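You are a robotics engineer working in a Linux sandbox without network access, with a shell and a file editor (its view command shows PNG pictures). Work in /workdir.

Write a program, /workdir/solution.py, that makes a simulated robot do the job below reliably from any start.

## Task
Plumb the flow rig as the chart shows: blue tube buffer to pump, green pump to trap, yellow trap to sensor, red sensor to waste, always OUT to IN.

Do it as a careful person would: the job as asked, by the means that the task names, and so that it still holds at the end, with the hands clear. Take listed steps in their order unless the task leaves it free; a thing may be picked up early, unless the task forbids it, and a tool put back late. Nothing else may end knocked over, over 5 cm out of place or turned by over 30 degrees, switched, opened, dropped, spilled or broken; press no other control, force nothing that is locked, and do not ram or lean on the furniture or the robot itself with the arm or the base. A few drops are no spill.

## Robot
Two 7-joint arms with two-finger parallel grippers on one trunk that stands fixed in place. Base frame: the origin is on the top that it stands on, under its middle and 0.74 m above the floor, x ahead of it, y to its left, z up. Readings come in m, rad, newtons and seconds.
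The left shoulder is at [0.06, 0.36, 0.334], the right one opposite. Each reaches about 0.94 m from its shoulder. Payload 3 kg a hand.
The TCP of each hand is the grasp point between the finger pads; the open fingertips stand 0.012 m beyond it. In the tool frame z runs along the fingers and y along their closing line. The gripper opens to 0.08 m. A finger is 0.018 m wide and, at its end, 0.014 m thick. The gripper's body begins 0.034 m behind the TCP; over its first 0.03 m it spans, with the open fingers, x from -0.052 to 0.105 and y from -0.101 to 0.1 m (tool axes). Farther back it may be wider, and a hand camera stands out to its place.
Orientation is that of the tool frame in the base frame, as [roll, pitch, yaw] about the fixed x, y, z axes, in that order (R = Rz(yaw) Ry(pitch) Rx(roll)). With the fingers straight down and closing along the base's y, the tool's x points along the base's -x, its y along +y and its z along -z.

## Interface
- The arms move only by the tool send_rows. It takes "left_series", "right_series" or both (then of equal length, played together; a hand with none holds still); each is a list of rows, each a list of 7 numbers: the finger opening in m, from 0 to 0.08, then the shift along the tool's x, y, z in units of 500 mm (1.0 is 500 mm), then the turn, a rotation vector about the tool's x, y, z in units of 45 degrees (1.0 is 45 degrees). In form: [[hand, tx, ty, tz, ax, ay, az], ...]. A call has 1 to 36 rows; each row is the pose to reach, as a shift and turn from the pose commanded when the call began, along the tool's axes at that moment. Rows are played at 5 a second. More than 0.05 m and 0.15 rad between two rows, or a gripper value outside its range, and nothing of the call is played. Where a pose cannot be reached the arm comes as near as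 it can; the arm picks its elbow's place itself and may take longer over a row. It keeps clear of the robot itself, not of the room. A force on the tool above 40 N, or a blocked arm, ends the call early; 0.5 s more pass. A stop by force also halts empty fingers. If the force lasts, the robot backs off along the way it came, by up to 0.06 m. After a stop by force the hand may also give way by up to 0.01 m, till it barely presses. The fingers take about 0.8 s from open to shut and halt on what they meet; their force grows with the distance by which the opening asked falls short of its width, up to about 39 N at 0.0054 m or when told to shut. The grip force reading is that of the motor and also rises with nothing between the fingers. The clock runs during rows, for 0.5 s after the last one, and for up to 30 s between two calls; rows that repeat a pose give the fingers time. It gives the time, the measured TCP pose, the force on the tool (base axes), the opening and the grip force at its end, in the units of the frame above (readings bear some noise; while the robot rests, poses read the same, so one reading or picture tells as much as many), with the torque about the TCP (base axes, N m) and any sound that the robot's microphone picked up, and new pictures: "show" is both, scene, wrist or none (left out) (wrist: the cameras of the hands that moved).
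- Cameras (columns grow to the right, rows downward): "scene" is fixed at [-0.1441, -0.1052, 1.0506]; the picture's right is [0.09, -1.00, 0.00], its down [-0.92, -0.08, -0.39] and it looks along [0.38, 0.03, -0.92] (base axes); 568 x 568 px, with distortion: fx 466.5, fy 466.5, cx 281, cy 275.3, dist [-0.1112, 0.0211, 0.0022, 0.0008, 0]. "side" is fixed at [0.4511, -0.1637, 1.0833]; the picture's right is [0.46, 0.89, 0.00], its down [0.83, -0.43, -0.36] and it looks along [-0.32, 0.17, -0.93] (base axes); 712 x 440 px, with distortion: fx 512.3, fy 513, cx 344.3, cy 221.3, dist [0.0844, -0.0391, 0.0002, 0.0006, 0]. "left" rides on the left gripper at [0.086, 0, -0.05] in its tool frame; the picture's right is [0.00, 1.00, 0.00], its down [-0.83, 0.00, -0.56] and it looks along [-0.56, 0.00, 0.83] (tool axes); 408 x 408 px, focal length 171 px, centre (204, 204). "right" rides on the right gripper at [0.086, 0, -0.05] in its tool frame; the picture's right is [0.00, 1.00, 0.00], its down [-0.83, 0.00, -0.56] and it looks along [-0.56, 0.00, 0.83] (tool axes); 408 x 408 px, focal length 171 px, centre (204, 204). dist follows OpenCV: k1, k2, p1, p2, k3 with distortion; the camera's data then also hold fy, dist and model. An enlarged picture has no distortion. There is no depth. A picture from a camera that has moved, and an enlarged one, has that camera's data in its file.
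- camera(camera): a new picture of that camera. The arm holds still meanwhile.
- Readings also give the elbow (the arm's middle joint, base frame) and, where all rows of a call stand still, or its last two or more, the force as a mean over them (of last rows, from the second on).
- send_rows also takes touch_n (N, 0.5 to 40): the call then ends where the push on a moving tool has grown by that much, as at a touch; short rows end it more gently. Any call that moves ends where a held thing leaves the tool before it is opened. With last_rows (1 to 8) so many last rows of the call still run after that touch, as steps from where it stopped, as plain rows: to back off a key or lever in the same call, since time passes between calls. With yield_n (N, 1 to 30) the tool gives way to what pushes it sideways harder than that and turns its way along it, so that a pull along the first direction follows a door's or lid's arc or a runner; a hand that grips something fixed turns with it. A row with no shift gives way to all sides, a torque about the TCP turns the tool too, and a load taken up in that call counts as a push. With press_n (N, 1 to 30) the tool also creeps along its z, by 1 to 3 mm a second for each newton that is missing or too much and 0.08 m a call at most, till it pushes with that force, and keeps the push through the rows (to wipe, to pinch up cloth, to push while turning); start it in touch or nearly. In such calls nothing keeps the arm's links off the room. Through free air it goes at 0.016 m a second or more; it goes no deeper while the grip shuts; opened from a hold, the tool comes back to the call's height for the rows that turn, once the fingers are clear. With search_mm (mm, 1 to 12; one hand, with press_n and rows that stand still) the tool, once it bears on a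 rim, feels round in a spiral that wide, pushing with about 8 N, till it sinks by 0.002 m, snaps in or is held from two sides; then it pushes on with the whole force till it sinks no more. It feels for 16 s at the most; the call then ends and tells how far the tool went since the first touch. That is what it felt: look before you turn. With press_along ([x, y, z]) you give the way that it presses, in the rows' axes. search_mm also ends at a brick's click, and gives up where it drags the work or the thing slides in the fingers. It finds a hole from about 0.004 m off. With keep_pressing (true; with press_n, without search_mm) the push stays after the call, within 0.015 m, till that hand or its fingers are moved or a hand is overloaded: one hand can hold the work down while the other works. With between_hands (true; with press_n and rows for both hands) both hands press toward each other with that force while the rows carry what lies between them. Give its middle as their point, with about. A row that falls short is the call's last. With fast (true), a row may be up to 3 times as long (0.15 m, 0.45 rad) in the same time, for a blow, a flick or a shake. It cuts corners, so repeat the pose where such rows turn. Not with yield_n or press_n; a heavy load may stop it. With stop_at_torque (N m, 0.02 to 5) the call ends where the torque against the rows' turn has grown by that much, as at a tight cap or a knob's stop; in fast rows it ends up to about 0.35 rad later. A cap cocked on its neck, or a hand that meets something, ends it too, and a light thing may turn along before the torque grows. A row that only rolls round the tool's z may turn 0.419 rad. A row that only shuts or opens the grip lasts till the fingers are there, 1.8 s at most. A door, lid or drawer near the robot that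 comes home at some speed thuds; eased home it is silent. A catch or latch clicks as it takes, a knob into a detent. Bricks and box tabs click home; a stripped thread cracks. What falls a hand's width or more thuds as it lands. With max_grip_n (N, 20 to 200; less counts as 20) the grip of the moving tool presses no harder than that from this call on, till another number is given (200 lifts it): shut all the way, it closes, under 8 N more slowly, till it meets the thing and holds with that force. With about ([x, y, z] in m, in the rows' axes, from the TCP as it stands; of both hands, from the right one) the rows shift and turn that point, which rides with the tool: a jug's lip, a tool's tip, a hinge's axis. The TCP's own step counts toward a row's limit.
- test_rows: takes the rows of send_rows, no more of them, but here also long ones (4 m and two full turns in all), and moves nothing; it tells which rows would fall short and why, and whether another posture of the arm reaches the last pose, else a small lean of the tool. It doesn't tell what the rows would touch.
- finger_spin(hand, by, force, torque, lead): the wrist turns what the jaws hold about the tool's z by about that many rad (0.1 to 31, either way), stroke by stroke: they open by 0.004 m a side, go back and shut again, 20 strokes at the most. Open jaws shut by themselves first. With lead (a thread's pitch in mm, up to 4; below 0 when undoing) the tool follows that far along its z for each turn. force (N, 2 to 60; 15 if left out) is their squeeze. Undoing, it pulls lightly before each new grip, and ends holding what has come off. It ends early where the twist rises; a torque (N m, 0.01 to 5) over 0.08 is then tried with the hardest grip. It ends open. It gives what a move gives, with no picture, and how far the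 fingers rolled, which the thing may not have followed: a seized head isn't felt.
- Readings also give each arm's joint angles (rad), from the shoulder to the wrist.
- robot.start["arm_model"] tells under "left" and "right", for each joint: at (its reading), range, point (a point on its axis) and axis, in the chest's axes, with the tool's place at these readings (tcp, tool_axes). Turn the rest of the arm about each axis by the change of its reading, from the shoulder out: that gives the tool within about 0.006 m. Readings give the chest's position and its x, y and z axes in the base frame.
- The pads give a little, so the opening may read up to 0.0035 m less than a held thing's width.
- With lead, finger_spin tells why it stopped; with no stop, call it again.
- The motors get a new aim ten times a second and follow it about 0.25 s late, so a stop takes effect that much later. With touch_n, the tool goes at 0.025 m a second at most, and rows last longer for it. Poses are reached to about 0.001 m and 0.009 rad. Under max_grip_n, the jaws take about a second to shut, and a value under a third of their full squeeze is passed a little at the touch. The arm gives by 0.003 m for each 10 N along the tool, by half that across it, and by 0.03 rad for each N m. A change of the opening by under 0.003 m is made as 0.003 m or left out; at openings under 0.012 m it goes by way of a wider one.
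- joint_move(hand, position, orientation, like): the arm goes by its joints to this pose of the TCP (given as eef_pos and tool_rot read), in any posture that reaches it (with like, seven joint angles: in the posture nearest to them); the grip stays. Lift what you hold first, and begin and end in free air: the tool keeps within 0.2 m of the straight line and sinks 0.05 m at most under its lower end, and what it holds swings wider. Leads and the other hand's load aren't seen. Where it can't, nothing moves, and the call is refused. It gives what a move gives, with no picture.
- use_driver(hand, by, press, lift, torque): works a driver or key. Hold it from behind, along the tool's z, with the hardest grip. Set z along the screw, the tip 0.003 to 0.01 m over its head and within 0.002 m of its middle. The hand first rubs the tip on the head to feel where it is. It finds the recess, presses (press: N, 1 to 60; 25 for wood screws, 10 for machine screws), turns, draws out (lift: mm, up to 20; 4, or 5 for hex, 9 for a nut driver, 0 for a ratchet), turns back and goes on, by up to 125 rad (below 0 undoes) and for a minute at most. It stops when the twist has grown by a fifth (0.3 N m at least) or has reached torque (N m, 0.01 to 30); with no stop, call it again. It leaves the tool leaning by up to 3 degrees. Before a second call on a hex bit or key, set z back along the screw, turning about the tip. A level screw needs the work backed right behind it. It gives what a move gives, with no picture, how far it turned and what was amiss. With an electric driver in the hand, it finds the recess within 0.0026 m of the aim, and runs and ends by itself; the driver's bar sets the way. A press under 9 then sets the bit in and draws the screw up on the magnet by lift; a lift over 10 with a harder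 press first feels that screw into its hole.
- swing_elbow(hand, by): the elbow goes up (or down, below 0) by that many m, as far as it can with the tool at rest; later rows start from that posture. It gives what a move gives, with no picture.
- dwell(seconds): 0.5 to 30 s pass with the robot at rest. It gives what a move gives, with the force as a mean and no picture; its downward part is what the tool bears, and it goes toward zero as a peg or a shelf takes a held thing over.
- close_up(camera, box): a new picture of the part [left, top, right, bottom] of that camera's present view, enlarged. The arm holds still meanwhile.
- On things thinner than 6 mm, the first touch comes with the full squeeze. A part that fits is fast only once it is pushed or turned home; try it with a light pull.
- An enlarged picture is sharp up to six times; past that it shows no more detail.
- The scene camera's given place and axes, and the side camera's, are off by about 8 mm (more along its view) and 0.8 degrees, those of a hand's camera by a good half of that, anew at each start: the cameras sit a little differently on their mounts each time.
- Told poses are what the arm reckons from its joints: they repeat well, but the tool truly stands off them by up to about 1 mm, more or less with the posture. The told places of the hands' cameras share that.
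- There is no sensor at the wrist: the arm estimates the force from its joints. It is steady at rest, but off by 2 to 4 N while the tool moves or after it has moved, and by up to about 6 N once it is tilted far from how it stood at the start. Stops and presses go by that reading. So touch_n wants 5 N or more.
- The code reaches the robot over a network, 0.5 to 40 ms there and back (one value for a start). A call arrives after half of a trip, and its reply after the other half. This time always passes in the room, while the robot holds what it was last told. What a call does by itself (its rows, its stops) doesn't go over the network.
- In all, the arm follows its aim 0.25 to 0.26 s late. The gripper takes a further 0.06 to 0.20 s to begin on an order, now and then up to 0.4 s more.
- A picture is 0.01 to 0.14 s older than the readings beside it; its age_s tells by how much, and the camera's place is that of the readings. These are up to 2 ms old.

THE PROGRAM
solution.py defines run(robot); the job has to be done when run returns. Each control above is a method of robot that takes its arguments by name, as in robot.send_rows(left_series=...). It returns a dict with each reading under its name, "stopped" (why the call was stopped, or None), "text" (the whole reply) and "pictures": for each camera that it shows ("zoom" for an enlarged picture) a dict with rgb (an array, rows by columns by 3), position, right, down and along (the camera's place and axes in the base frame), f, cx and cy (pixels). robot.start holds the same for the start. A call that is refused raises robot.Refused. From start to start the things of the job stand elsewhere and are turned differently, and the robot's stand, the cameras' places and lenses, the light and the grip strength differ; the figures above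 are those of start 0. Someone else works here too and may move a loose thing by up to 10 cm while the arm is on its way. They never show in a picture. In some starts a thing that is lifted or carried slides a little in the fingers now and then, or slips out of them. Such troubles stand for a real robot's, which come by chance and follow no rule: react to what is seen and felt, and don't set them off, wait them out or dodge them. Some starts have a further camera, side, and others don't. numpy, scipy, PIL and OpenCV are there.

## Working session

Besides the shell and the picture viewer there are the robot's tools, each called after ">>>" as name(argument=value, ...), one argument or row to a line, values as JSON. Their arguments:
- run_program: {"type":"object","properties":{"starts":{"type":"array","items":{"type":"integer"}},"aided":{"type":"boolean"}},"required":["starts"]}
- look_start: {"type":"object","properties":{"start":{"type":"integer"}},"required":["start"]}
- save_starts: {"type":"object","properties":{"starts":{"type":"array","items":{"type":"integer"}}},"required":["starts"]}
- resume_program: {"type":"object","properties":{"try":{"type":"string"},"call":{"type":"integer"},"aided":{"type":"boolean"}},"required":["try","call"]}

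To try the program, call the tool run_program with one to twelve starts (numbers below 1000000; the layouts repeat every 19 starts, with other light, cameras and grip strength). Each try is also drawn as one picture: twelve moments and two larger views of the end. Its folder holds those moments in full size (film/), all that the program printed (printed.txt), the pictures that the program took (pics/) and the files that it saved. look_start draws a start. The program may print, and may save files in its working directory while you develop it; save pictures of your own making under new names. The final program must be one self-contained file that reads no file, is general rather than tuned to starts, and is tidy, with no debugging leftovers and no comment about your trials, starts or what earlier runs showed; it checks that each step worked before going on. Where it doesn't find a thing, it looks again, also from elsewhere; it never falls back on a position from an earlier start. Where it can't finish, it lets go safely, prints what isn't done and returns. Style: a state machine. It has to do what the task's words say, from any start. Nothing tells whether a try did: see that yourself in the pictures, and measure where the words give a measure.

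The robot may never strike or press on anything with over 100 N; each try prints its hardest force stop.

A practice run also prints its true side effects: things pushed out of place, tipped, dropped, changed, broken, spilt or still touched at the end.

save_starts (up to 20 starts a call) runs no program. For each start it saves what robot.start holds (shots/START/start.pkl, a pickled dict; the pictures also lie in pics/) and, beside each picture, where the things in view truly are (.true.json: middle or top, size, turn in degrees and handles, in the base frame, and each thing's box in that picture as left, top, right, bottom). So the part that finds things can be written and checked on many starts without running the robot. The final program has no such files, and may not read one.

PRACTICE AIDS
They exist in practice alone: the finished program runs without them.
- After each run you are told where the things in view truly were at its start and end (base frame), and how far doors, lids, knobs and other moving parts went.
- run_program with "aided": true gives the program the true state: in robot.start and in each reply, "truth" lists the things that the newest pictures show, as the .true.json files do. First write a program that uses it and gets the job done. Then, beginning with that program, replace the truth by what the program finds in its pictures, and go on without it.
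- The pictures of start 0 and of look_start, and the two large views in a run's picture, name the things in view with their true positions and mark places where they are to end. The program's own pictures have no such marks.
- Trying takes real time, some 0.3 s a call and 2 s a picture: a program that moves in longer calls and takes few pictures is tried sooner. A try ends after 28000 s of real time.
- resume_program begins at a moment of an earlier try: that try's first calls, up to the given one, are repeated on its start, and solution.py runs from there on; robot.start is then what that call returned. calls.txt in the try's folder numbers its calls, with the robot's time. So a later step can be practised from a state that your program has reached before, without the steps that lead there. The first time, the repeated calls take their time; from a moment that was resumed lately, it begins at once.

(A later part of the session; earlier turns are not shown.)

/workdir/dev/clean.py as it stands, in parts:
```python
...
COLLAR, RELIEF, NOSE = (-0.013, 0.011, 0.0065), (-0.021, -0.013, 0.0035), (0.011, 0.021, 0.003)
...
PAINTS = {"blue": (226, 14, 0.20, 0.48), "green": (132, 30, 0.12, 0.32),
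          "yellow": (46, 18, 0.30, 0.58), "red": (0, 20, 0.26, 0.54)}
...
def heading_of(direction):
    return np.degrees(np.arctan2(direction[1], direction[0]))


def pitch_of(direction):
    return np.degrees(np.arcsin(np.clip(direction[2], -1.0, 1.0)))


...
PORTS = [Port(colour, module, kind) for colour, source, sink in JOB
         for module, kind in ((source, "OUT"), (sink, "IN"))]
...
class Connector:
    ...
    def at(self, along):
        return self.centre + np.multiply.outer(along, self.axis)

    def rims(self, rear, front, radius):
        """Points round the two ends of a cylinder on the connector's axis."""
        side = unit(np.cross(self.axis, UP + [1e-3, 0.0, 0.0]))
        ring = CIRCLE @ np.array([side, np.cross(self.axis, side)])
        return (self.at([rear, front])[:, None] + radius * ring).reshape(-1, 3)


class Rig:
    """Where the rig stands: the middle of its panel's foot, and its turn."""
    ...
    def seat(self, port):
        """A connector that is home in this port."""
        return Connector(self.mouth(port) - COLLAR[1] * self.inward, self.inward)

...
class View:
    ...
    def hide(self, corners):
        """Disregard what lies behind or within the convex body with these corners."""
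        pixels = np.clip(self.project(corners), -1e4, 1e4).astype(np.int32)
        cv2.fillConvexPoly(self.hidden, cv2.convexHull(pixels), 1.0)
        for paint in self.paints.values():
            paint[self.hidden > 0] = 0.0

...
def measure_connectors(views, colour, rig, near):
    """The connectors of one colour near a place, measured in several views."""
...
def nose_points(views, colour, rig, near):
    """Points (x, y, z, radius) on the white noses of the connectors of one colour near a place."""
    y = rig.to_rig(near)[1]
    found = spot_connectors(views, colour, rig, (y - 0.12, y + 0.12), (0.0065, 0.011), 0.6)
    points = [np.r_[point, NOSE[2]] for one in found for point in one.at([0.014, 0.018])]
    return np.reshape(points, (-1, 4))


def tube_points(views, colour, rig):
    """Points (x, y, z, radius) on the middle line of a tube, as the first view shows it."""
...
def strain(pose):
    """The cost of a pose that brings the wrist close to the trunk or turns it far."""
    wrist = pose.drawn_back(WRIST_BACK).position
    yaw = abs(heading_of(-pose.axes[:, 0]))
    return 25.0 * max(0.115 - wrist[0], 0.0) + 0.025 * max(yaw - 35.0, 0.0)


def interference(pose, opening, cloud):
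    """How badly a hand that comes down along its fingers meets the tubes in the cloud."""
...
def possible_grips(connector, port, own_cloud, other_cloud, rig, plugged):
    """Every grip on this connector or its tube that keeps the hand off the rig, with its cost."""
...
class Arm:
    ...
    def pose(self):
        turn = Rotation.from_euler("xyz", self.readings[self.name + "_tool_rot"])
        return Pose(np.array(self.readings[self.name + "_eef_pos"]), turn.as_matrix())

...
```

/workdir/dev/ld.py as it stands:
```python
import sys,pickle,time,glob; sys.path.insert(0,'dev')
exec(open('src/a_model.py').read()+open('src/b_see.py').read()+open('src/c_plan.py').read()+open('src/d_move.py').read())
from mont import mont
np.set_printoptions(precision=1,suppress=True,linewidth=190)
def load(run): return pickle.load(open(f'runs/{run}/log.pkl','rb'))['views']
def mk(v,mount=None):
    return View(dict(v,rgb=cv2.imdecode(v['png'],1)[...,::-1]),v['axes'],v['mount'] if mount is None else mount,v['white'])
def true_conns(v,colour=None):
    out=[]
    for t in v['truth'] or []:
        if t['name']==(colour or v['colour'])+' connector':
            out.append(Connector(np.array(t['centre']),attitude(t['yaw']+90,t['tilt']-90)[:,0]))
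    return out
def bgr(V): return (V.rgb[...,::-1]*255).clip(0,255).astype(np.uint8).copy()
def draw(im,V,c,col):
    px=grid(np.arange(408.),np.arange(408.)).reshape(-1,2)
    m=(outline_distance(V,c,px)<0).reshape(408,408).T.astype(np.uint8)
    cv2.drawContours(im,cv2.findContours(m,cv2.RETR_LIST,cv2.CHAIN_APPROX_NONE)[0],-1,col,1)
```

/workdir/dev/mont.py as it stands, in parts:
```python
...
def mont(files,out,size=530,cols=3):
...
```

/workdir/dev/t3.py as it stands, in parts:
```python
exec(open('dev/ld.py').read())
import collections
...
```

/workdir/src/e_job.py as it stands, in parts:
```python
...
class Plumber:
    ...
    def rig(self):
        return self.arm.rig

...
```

View /workdir/v/a.png

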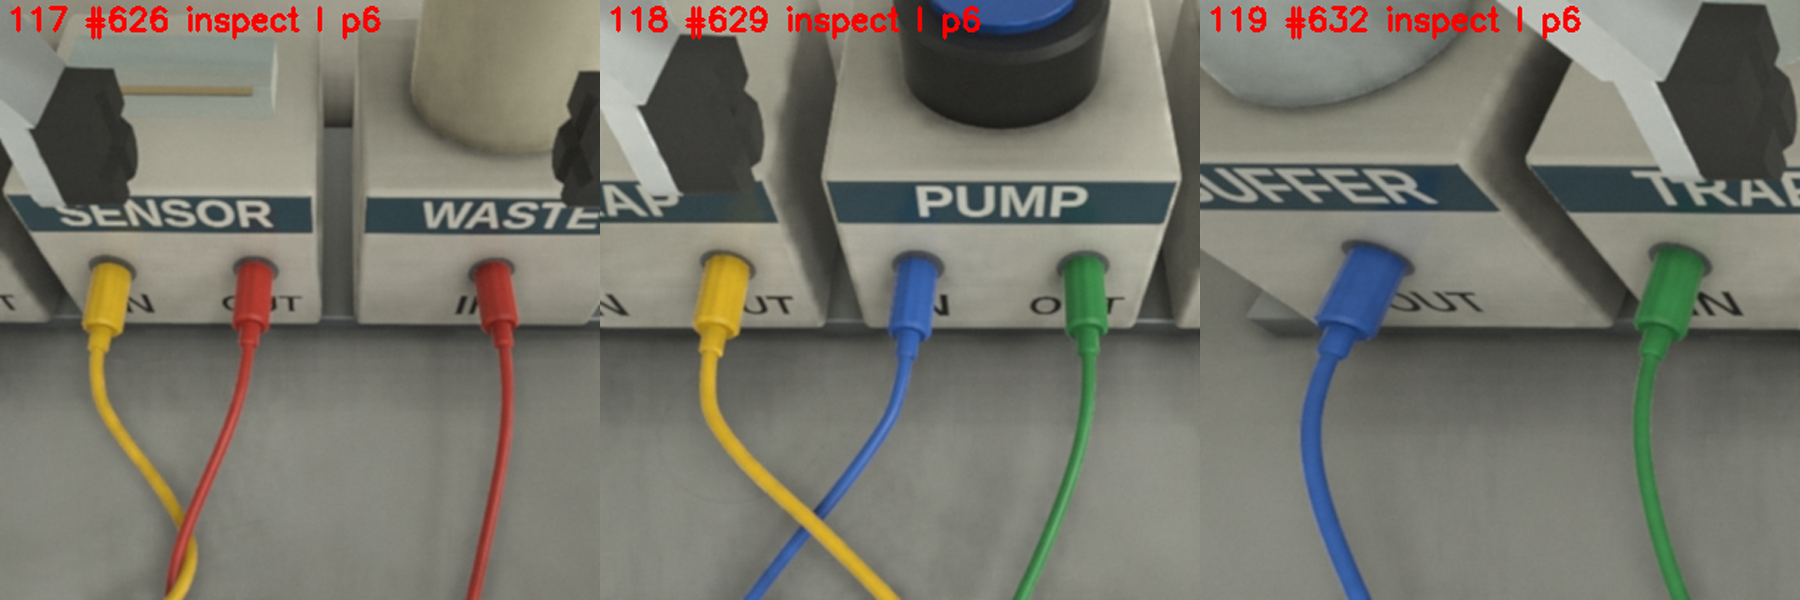

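```bash
cd /workdir && cat > dev/g.py <<'E'
exec(open('dev/ld.py').read())
np.set_printoptions(precision=3)
run=sys.argv[1]; L=load(run); ims=[]
for i in map(int,sys.argv[2:]):
    vs=L[i:i+3]; assert all(v['state']=='survey' for v in vs),[v['state'] for v in vs]
    v=vs[0]; rig=Rig(*v['rig']); plugged={PORTS[k] for k in v['plugged']}; V=[mk(x) for x in vs]; port=PORTS[v['port']]
    for w in V:
        for p in plugged: w.hide(rig.seat(p).rims(RELIEF[0], COLLAR[1], COLLAR[2] + 0.0015))
    cs=measure_connectors(V,port.colour,rig,v['target'])
    clouds={c:np.r_[tube_points(V,c,rig),nose_points(V,c,rig,v['target'])] for c in PAINTS}
    others=np.concatenate([c for n,c in clouds.items() if n!=port.colour])
    k=2000; im=np.full((600,600,3),255,np.uint8); ctr=v['target']
    px=lambda p:(int(300-(p[1]-ctr[1])*k),int(200-(p[0]-ctr[0])*k))
    COL=dict(blue=(255,0,0),green=(0,160,0),yellow=(0,200,230),red=(0,0,255))
    cv2.line(im,px([0.28,1]),px([0.28,-1]),(0,0,0),2)
    for c,cl in clouds.items():
        for j,p in enumerate(cl):
            cv2.circle(im,px(p),int(p[3]*k),COL[c],1)
        for p in cl[::25]: cv2.putText(im,f'{p[2]*1000:.0f}',px(p),0,0.45,(0,0,0),1)
    for c in cs:
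        cv2.arrowedLine(im,px(c.at(-0.021)),px(c.at(0.021)),(0,0,0),2)
        gs=sorted(possible_grips(c,port,clouds[port.colour],others,rig,plugged),key=lambda g:g.cost)
        print(i,port,c.centre,round(heading_of(c.axis)),round(pitch_of(c.axis)),len(gs))
        for g in [g for g in gs if g.fit_to_plug][:2]+[g for g in gs if g.on_collar and not g.fit_to_plug][:2]+[g for g in gs if not g.on_collar][:2]:
            print('    ',round(g.spot,3),g.pose.position,'yaw',round(heading_of(-g.pose.axes[:,0])),'tilt',round(pitch_of(-g.pose.axes[:,0])),'cost',round(g.cost,2),'intf',round(interference(g.pose,g.opening,others),2),'strain',round(strain(g.pose),2),g.fit_to_plug)
    ims+=[bgr(V[0])[::-1,::-1],im]
mont(ims,'v/a.png',450,4)
E
python3 dev/g.py 017_start3 40 51 56 61 92 97
```

```text
40 yellow tube in SENSOR IN [0.151 0.172 0.007] -4 -4 630
     -0.011 [0.141 0.173 0.017] yaw -4 tilt 7 cost 5.47 intf 5.3 strain 0.0 True
     -0.007 [0.144 0.173 0.017] yaw -4 tilt 7 cost 6.02 intf 6.0 strain 0.0 True
     -0.011 [0.141 0.173 0.018] yaw -4 tilt 0 cost 7.45 intf 4.6 strain 0.0 False
     -0.007 [0.144 0.173 0.015] yaw -4 tilt -15 cost 7.76 intf 6.0 strain 0.0 False
     -0.057 [0.094 0.175 0.016] yaw 8 tilt -28 cost 5.31 intf 0.4 strain 0.0 False
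     -0.057 [0.094 0.175 0.016] yaw 18 tilt -28 cost 5.36 intf 0.2 strain 0.0 False
40 yellow tube in SENSOR IN [0.163 0.124 0.007] 0 -4 629
     -0.007 [0.156 0.124 0.017] yaw 0 tilt 7 cost 6.02 intf 6.0 strain 0.0 True
     -0.007 [0.156 0.124 0.015] yaw 0 tilt 13 cost 6.15 intf 6.0 strain 0.15 True
     -0.007 [0.156 0.124 0.015] yaw 0 tilt -15 cost 7.76 intf 6.0 strain 0.0 False
     -0.007 [0.156 0.124 0.016] yaw 0 tilt -28 cost 7.85 intf 6.03 strain 0.0 False
     -0.129 [0.035 0.118 0.016] yaw 7 tilt -28 cost 5.75 intf 0.0 strain 0.0 False
     -0.117 [0.047 0.119 0.016] yaw 14 tilt -28 cost 5.81 intf 0.0 strain 0.0 False
51 yellow tube in TRAP OUT [0.147 0.152 0.006] 64 0 914
     -0.007 [0.144 0.146 0.015] yaw 54 tilt 13 cost 6.71 intf 6.0 strain 0.47 True
     -0.007 [0.144 0.146 0.015] yaw 64 tilt 13 cost 6.75 intf 6.04 strain 0.72 True
     -0.007 [0.144 0.146 0.015] yaw 44 tilt 7 cost 8.24 intf 6.0 strain 0.22 False
     -0.007 [0.144 0.146 0.015] yaw 54 tilt 7 cost 8.24 intf 6.0 strain 0.47 False
     -0.093 [0.111 0.067 0.015] yaw 38 tilt -15 cost 5.97 intf 0.0 strain 0.08 False
     -0.093 [0.111 0.067 0.015] yaw 48 tilt -15 cost 5.98 intf 0.0 strain 0.33 False
56 yellow tube in TRAP OUT [0.251 0.023 0.006] 22 0 204
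     -0.011 [0.241 0.019 0.016] yaw 2 tilt 26 cost 7.19 intf 6.15 strain 0.0 True
     -0.007 [0.245 0.021 0.016] yaw 2 tilt 30 cost 7.42 intf 6.22 strain 0.0 True
     -0.057 [0.198 0.002 0.015] yaw 20 tilt 13 cost 4.5 intf 0.0 strain 0.0 False
     -0.057 [0.198 0.002 0.013] yaw 20 tilt 0 cost 4.56 intf 0.0 strain 0.0 False
61 yellow tube in TRAP OUT [0.209 0.088 0.009] 27 -12 444
     -0.007 [0.203 0.085 0.017] yaw 17 tilt 13 cost 6.24 intf 6.0 strain 0.0 True
     -0.007 [0.203 0.085 0.019] yaw 17 tilt 7 cost 6.27 intf 6.0 strain 0.0 True
     -0.016 [0.195 0.081 0.021] yaw 47 tilt 26 cost 6.33 intf 2.3 strain 0.31 False
     -0.016 [0.195 0.081 0.021] yaw 47 tilt 30 cost 6.34 intf 2.17 strain 0.31 False
     -0.033 [0.181 0.073 0.023] yaw 30 tilt 13 cost 4.15 intf 0.0 strain 0.0 False
     -0.033 [0.181 0.073 0.023] yaw 30 tilt 0 cost 4.2 intf 0.0 strain 0.0 False
92 red tube in WASTE IN [0.233 0.16  0.006] 14 0 279
     -0.007 [0.226 0.159 0.016] yaw 4 tilt 26 cost 6.37 intf 6.03 strain 0.0 True
     -0.011 [0.223 0.158 0.016] yaw 4 tilt 26 cost 6.44 intf 6.0 strain 0.0 True
     -0.007 [0.226 0.159 0.015] yaw 4 tilt 22 cost 7.74 intf 6.0 strain 0.0 False
     -0.007 [0.226 0.159 0.015] yaw 4 tilt 18 cost 7.91 intf 6.0 strain 0.0 False
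     -0.141 [0.099 0.12  0.015] yaw 12 tilt -15 cost 5.88 intf 0.0 strain 0.0 False
     -0.141 [0.099 0.12  0.016] yaw 12 tilt -28 cost 5.96 intf 0.0 strain 0.0 False
92 red tube in WASTE IN [0.219 0.207 0.006] 16 0 343
     -0.007 [0.212 0.205 0.016] yaw 16 tilt 26 cost 5.19 intf 5.14 strain 0.0 True
     -0.011 [0.209 0.204 0.016] yaw 16 tilt 26 cost 5.21 intf 5.02 strain 0.0 True
     -0.016 [0.203 0.203 0.016] yaw 16 tilt 26 cost 6.41 intf 4.34 strain 0.01 False
     -0.016 [0.203 0.203 0.015] yaw 16 tilt 22 cost 6.53 intf 4.49 strain 0.0 False
     -0.033 [0.187 0.198 0.015] yaw 16 tilt 13 cost 4.15 intf 0.0 strain 0.0 False
     -0.033 [0.187 0.198 0.013] yaw 16 tilt 0 cost 4.22 intf 0.03 strain 0.0 False
97 red tube in WASTE IN [0.211 0.047 0.006] 18 0 368
     -0.007 [0.205 0.044 0.016] yaw 18 tilt 26 cost 6.06 intf 6.01 strain 0.0 True
     -0.011 [0.201 0.043 0.016] yaw 18 tilt 26 cost 6.22 intf 6.0 strain 0.02 True
     -0.007 [0.205 0.044 0.015] yaw 18 tilt 22 cost 7.5 intf 6.0 strain 0.0 False
     -0.007 [0.205 0.044 0.015] yaw 18 tilt 18 cost 7.67 intf 6.0 strain 0.0 False
     -0.105 [0.113 0.014 0.024] yaw 20 tilt -15 cost 5.34 intf 0.0 strain 0.0 False
     -0.105 [0.113 0.014 0.024] yaw 20 tilt -28 cost 5.39 intf 0.0 strain 0.0 False
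97 red tube in WASTE IN [0.173 0.145 0.006] 46 0 374
     -0.011 [0.166 0.137 0.015] yaw 46 tilt 22 cost 6.67 intf 6.0 strain 0.37 True
     -0.007 [0.168 0.14  0.016] yaw 46 tilt 26 cost 6.71 intf 6.0 strain 0.54 True
     -0.007 [0.168 0.14  0.015] yaw 36 tilt 13 cost 7.92 intf 6.0 strain 0.03 False
     -0.007 [0.168 0.14  0.015] yaw 36 tilt 18 cost 7.94 intf 6.0 strain 0.03 False
     -0.117 [0.086 0.073 0.024] yaw 32 tilt -15 cost 5.52 intf 0.0 strain 0.0 False
     -0.117 [0.086 0.073 0.024] yaw 32 tilt -28 cost 5.57 intf 0.0 strain 0.0 False
```

View /workdir/v/a.png

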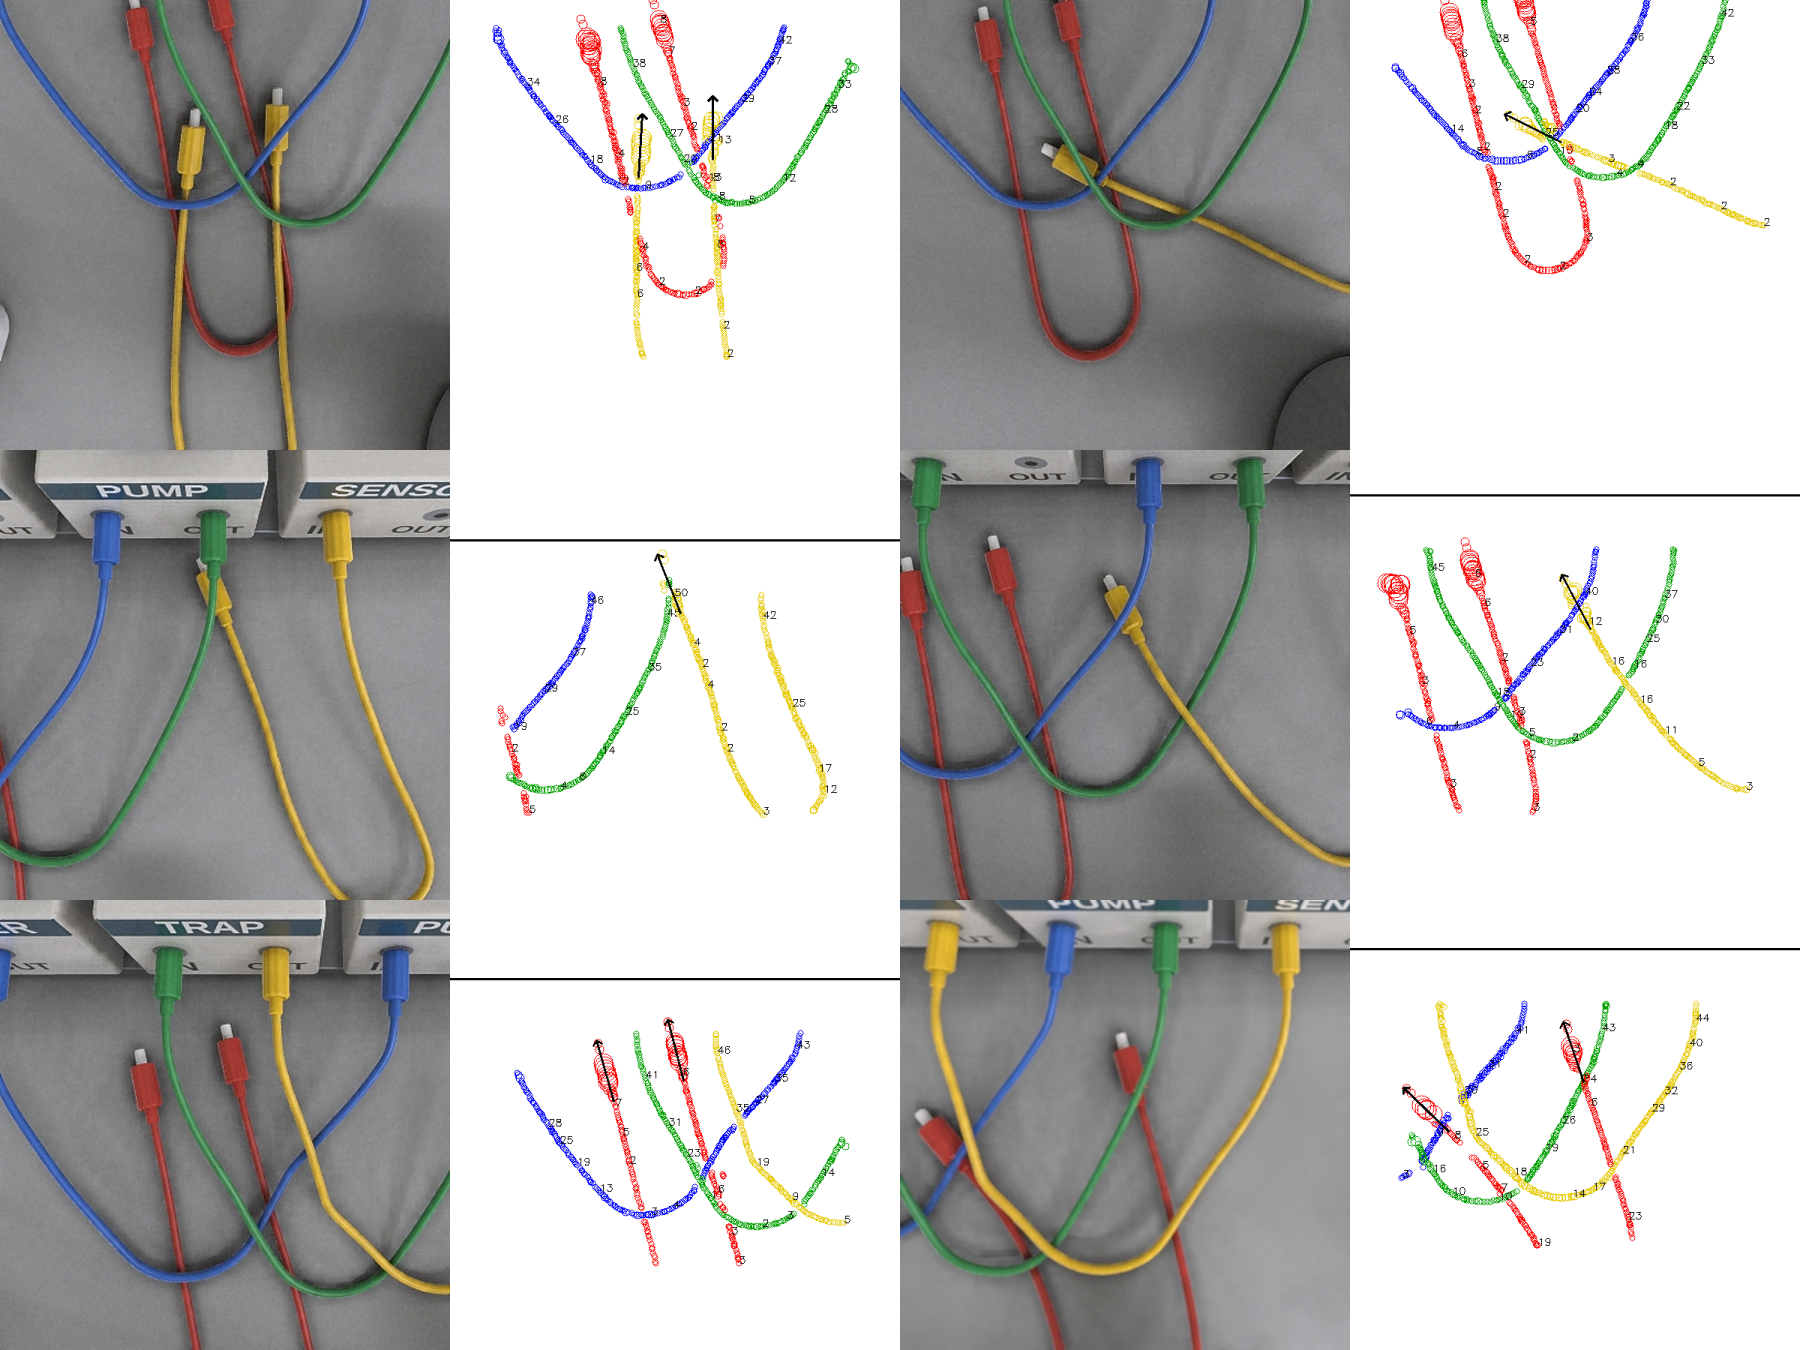

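```bash
cd /workdir && ls && wc -l src/* && cat src/a_model.py
```

```text
__pycache__
dev
pics
runs
shots
solution.py
src
src_013
src_015
start0
v
  191 src/a_model.py
  364 src/b_see.py
  142 src/c_plan.py
  124 src/d_move.py
  547 src/e_job.py
 1368 total
"""Plumb the flow rig: join each module's OUT to the next one's IN with the tube of its colour.

The program is a state machine (class Plumber). Each hand's camera is first calibrated on the
rig's ports. Then each connector is looked for, measured from three sides, gripped by its collar
(after being laid out afresh if it lies badly), carried to its port and pressed in until it snaps.
Lengths are in metres and angles in degrees, in the base frame unless a comment says otherwise.
"""
import contextlib
import itertools
from dataclasses import dataclass, field, replace

import cv2
import numpy as np
from scipy.optimize import least_squares
from scipy.spatial.transform import Rotation

# The job: the colour of each tube, the module whose OUT it leaves and the one whose IN it enters.
JOB = (("blue", "BUFFER", "PUMP"), ("green", "PUMP", "TRAP"),
       ("yellow", "TRAP", "SENSOR"), ("red", "SENSOR", "WASTE"))

# The build of the rig. Its frame: x into the panel, y along it to the left, z up from the table.
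MODULES = ("BUFFER", "TRAP", "PUMP", "SENSOR", "WASTE")
MODULE_PITCH, MODULE_WIDTH, MODULE_DEPTH, MODULE_HEIGHT = 0.112, 0.096, 0.095, 0.085
MODULE_TOPS = {"BUFFER": (0.031, 0.19), "TRAP": (0.0185, 0.14), "PUMP": (0.031, 0.11),
               "SENSOR": (0.036, 0.098), "WASTE": (0.031, 0.19)}  # radius and height
PORT_OFFSETS = {"IN": 0.026, "OUT": -0.026}  # a module's only port is in its middle
PORT_HEIGHT, PORT_HOLE, PORT_RING = 0.047, 0.0034, 0.0082
BAND_HEIGHT = 0.0745

# A connector along its axis, from its middle: (rear, front, radius) of each part.
COLLAR, RELIEF, NOSE = (-0.013, 0.011, 0.0065), (-0.021, -0.013, 0.0035), (0.011, 0.021, 0.003)
TUBE_RADIUS = 0.0023

# Paints after white balance: hue, its tolerance, and the saturations of "none" and "all".
PAINTS = {"blue": (226, 14, 0.20, 0.48), "green": (132, 30, 0.12, 0.32),
          "yellow": (46, 18, 0.30, 0.58), "red": (0, 20, 0.26, 0.54)}

UP = np.array([0.0, 0.0, 1.0])
CIRCLE = np.array([[np.cos(turn), np.sin(turn)] for turn in np.radians(np.arange(0, 360, 12))])


def unit(vector):
    return vector / np.linalg.norm(vector, axis=-1, keepdims=True)


def wrap(angle):
    return (angle + 180.0) % 360.0 - 180.0


def grid(*ranges):
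    """All combinations of the values in the ranges, along a new last axis."""
    return np.stack(np.meshgrid(*ranges, indexing="ij"), axis=-1)


def attitude(yaw=0.0, pitch=0.0, roll=0.0):
    """The axes (as columns) of a thing that points along +x, turned left, nose up and rolled."""
    return Rotation.from_euler("ZYX", [yaw, -pitch, roll], degrees=True).as_matrix()


def tool_axes(yaw=0.0, tilt=0.0, roll=0.0):
    """Fingers down and the camera behind them; a positive tilt points the fingers forward."""
    return attitude(yaw, tilt, roll) @ np.diag([-1.0, 1.0, -1.0])


def heading_of(direction):
    return np.degrees(np.arctan2(direction[1], direction[0]))


def pitch_of(direction):
    return np.degrees(np.arcsin(np.clip(direction[2], -1.0, 1.0)))


@dataclass(frozen=True)
class Port:
    """A port of the rig and the colour that belongs in it."""
    colour: str
    module: str
    kind: str

    def __str__(self):
        return f"{self.colour} tube in {self.module} {self.kind}"

    @property
    def partner(self):
        """The port for the tube's other end."""
        return next(port for port in PORTS if port.colour == self.colour and port != self)


PORTS = [Port(colour, module, kind) for colour, source, sink in JOB
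         for module, kind in ((source, "OUT"), (sink, "IN"))]


@dataclass
class Pose:
    position: np.ndarray
    axes: np.ndarray

    def __matmul__(self, other):
        return Pose(self.place(other.position), self.axes @ other.axes)

    def place(self, points):
        return self.position + np.asarray(points) @ self.axes.T

    def inverse(self):
        return Pose(-self.position @ self.axes, self.axes.T)

    def shifted(self, shift):
        return Pose(self.position + shift, self.axes)

    def drawn_back(self, distance):
        return self.shifted(-distance * self.axes[:, 2])

    def at_height(self, z):
        return self.shifted((z - self.position[2]) * UP)

    def is_near(self, other, distance, turn):
        return (np.linalg.norm(self.position - other.position) < distance
                and np.abs(self.axes - other.axes).max() < np.radians(turn))

    def towards(self, goal, step, turn=0.12):
        """Poses on the straight way to the goal, at most step (m) and turn (rad) apart."""
        shift = goal.position - self.position
        twist = Rotation.from_matrix(self.axes.T @ goal.axes).as_rotvec()
        count = int(max(np.linalg.norm(shift) / step, np.linalg.norm(twist) / turn)) + 1
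        return [Pose(self.position + part * shift,
                     self.axes @ Rotation.from_rotvec(part * twist).as_matrix())
                for part in np.arange(1, count + 1) / count]


@dataclass
class Connector:
    centre: np.ndarray
    axis: np.ndarray  # from the tube to the nose
    quality: float = 1.0

    def at(self, along):
        return self.centre + np.multiply.outer(along, self.axis)

    def rims(self, rear, front, radius):
        """Points round the two ends of a cylinder on the connector's axis."""
        side = unit(np.cross(self.axis, UP + [1e-3, 0.0, 0.0]))
        ring = CIRCLE @ np.array([side, np.cross(self.axis, side)])
        return (self.at([rear, front])[:, None] + radius * ring).reshape(-1, 3)


class Rig:
    """Where the rig stands: the middle of its panel's foot, and its turn."""

    def __init__(self, x, y, z, yaw):
        self.pose = np.array([x, y, z, yaw])
        self.origin, self.yaw, self.axes = self.pose[:3], yaw, attitude(yaw)
        self.inward = self.axes[:, 0]

    def to_base(self, points):
        return self.origin + np.asarray(points) @ self.axes.T

    def to_rig(self, points):
        return (np.asarray(points) - self.origin) @ self.axes

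    @staticmethod
    def module_y(module):
        return MODULE_PITCH * ((len(MODULES) - 1) / 2 - MODULES.index(module))

    @classmethod
    def port_y(cls, port):
        paired = sum(other.module == port.module for other in PORTS) > 1
        return cls.module_y(port.module) + paired * PORT_OFFSETS[port.kind]

    def mouth(self, port):
        return self.to_base([0.0, self.port_y(port), PORT_HEIGHT])

    def seat(self, port):
        """A connector that is home in this port."""
        return Connector(self.mouth(port) - COLLAR[1] * self.inward, self.inward)

    def clearance(self, points, plugged):
        """The least distance of the points from the rig and from the plugged connectors."""
        half = self.module_y(MODULES[0]) + MODULE_PITCH / 2
        reach = (COLLAR[1] - RELIEF[0]) / 2
        # Upright blocks: middle x and y, half length and width, a radius round that, and height.
        blocks = [(MODULE_DEPTH / 2, 0.0, MODULE_DEPTH / 2, half, 0.0, MODULE_HEIGHT)]
        blocks += [(0.046, self.module_y(module), 0.0, 0.0, radius, height)
                   for module, (radius, height) in MODULE_TOPS.items()]
        blocks += [(-reach, self.port_y(port), reach, COLLAR[2], 0.0, PORT_HEIGHT + COLLAR[2])
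                   for port in plugged]
        blocks, local = np.array(blocks), self.to_rig(points)[:, None]
        beside = np.maximum(np.abs(local[..., :2] - blocks[:, :2]) - blocks[:, 2:4], 0.0)
        beside = np.maximum(np.linalg.norm(beside, axis=-1) - blocks[:, 4], 0.0)
        return float(np.hypot(beside, np.maximum(local[..., 2] - blocks[:, 5], 0.0)).min())
```

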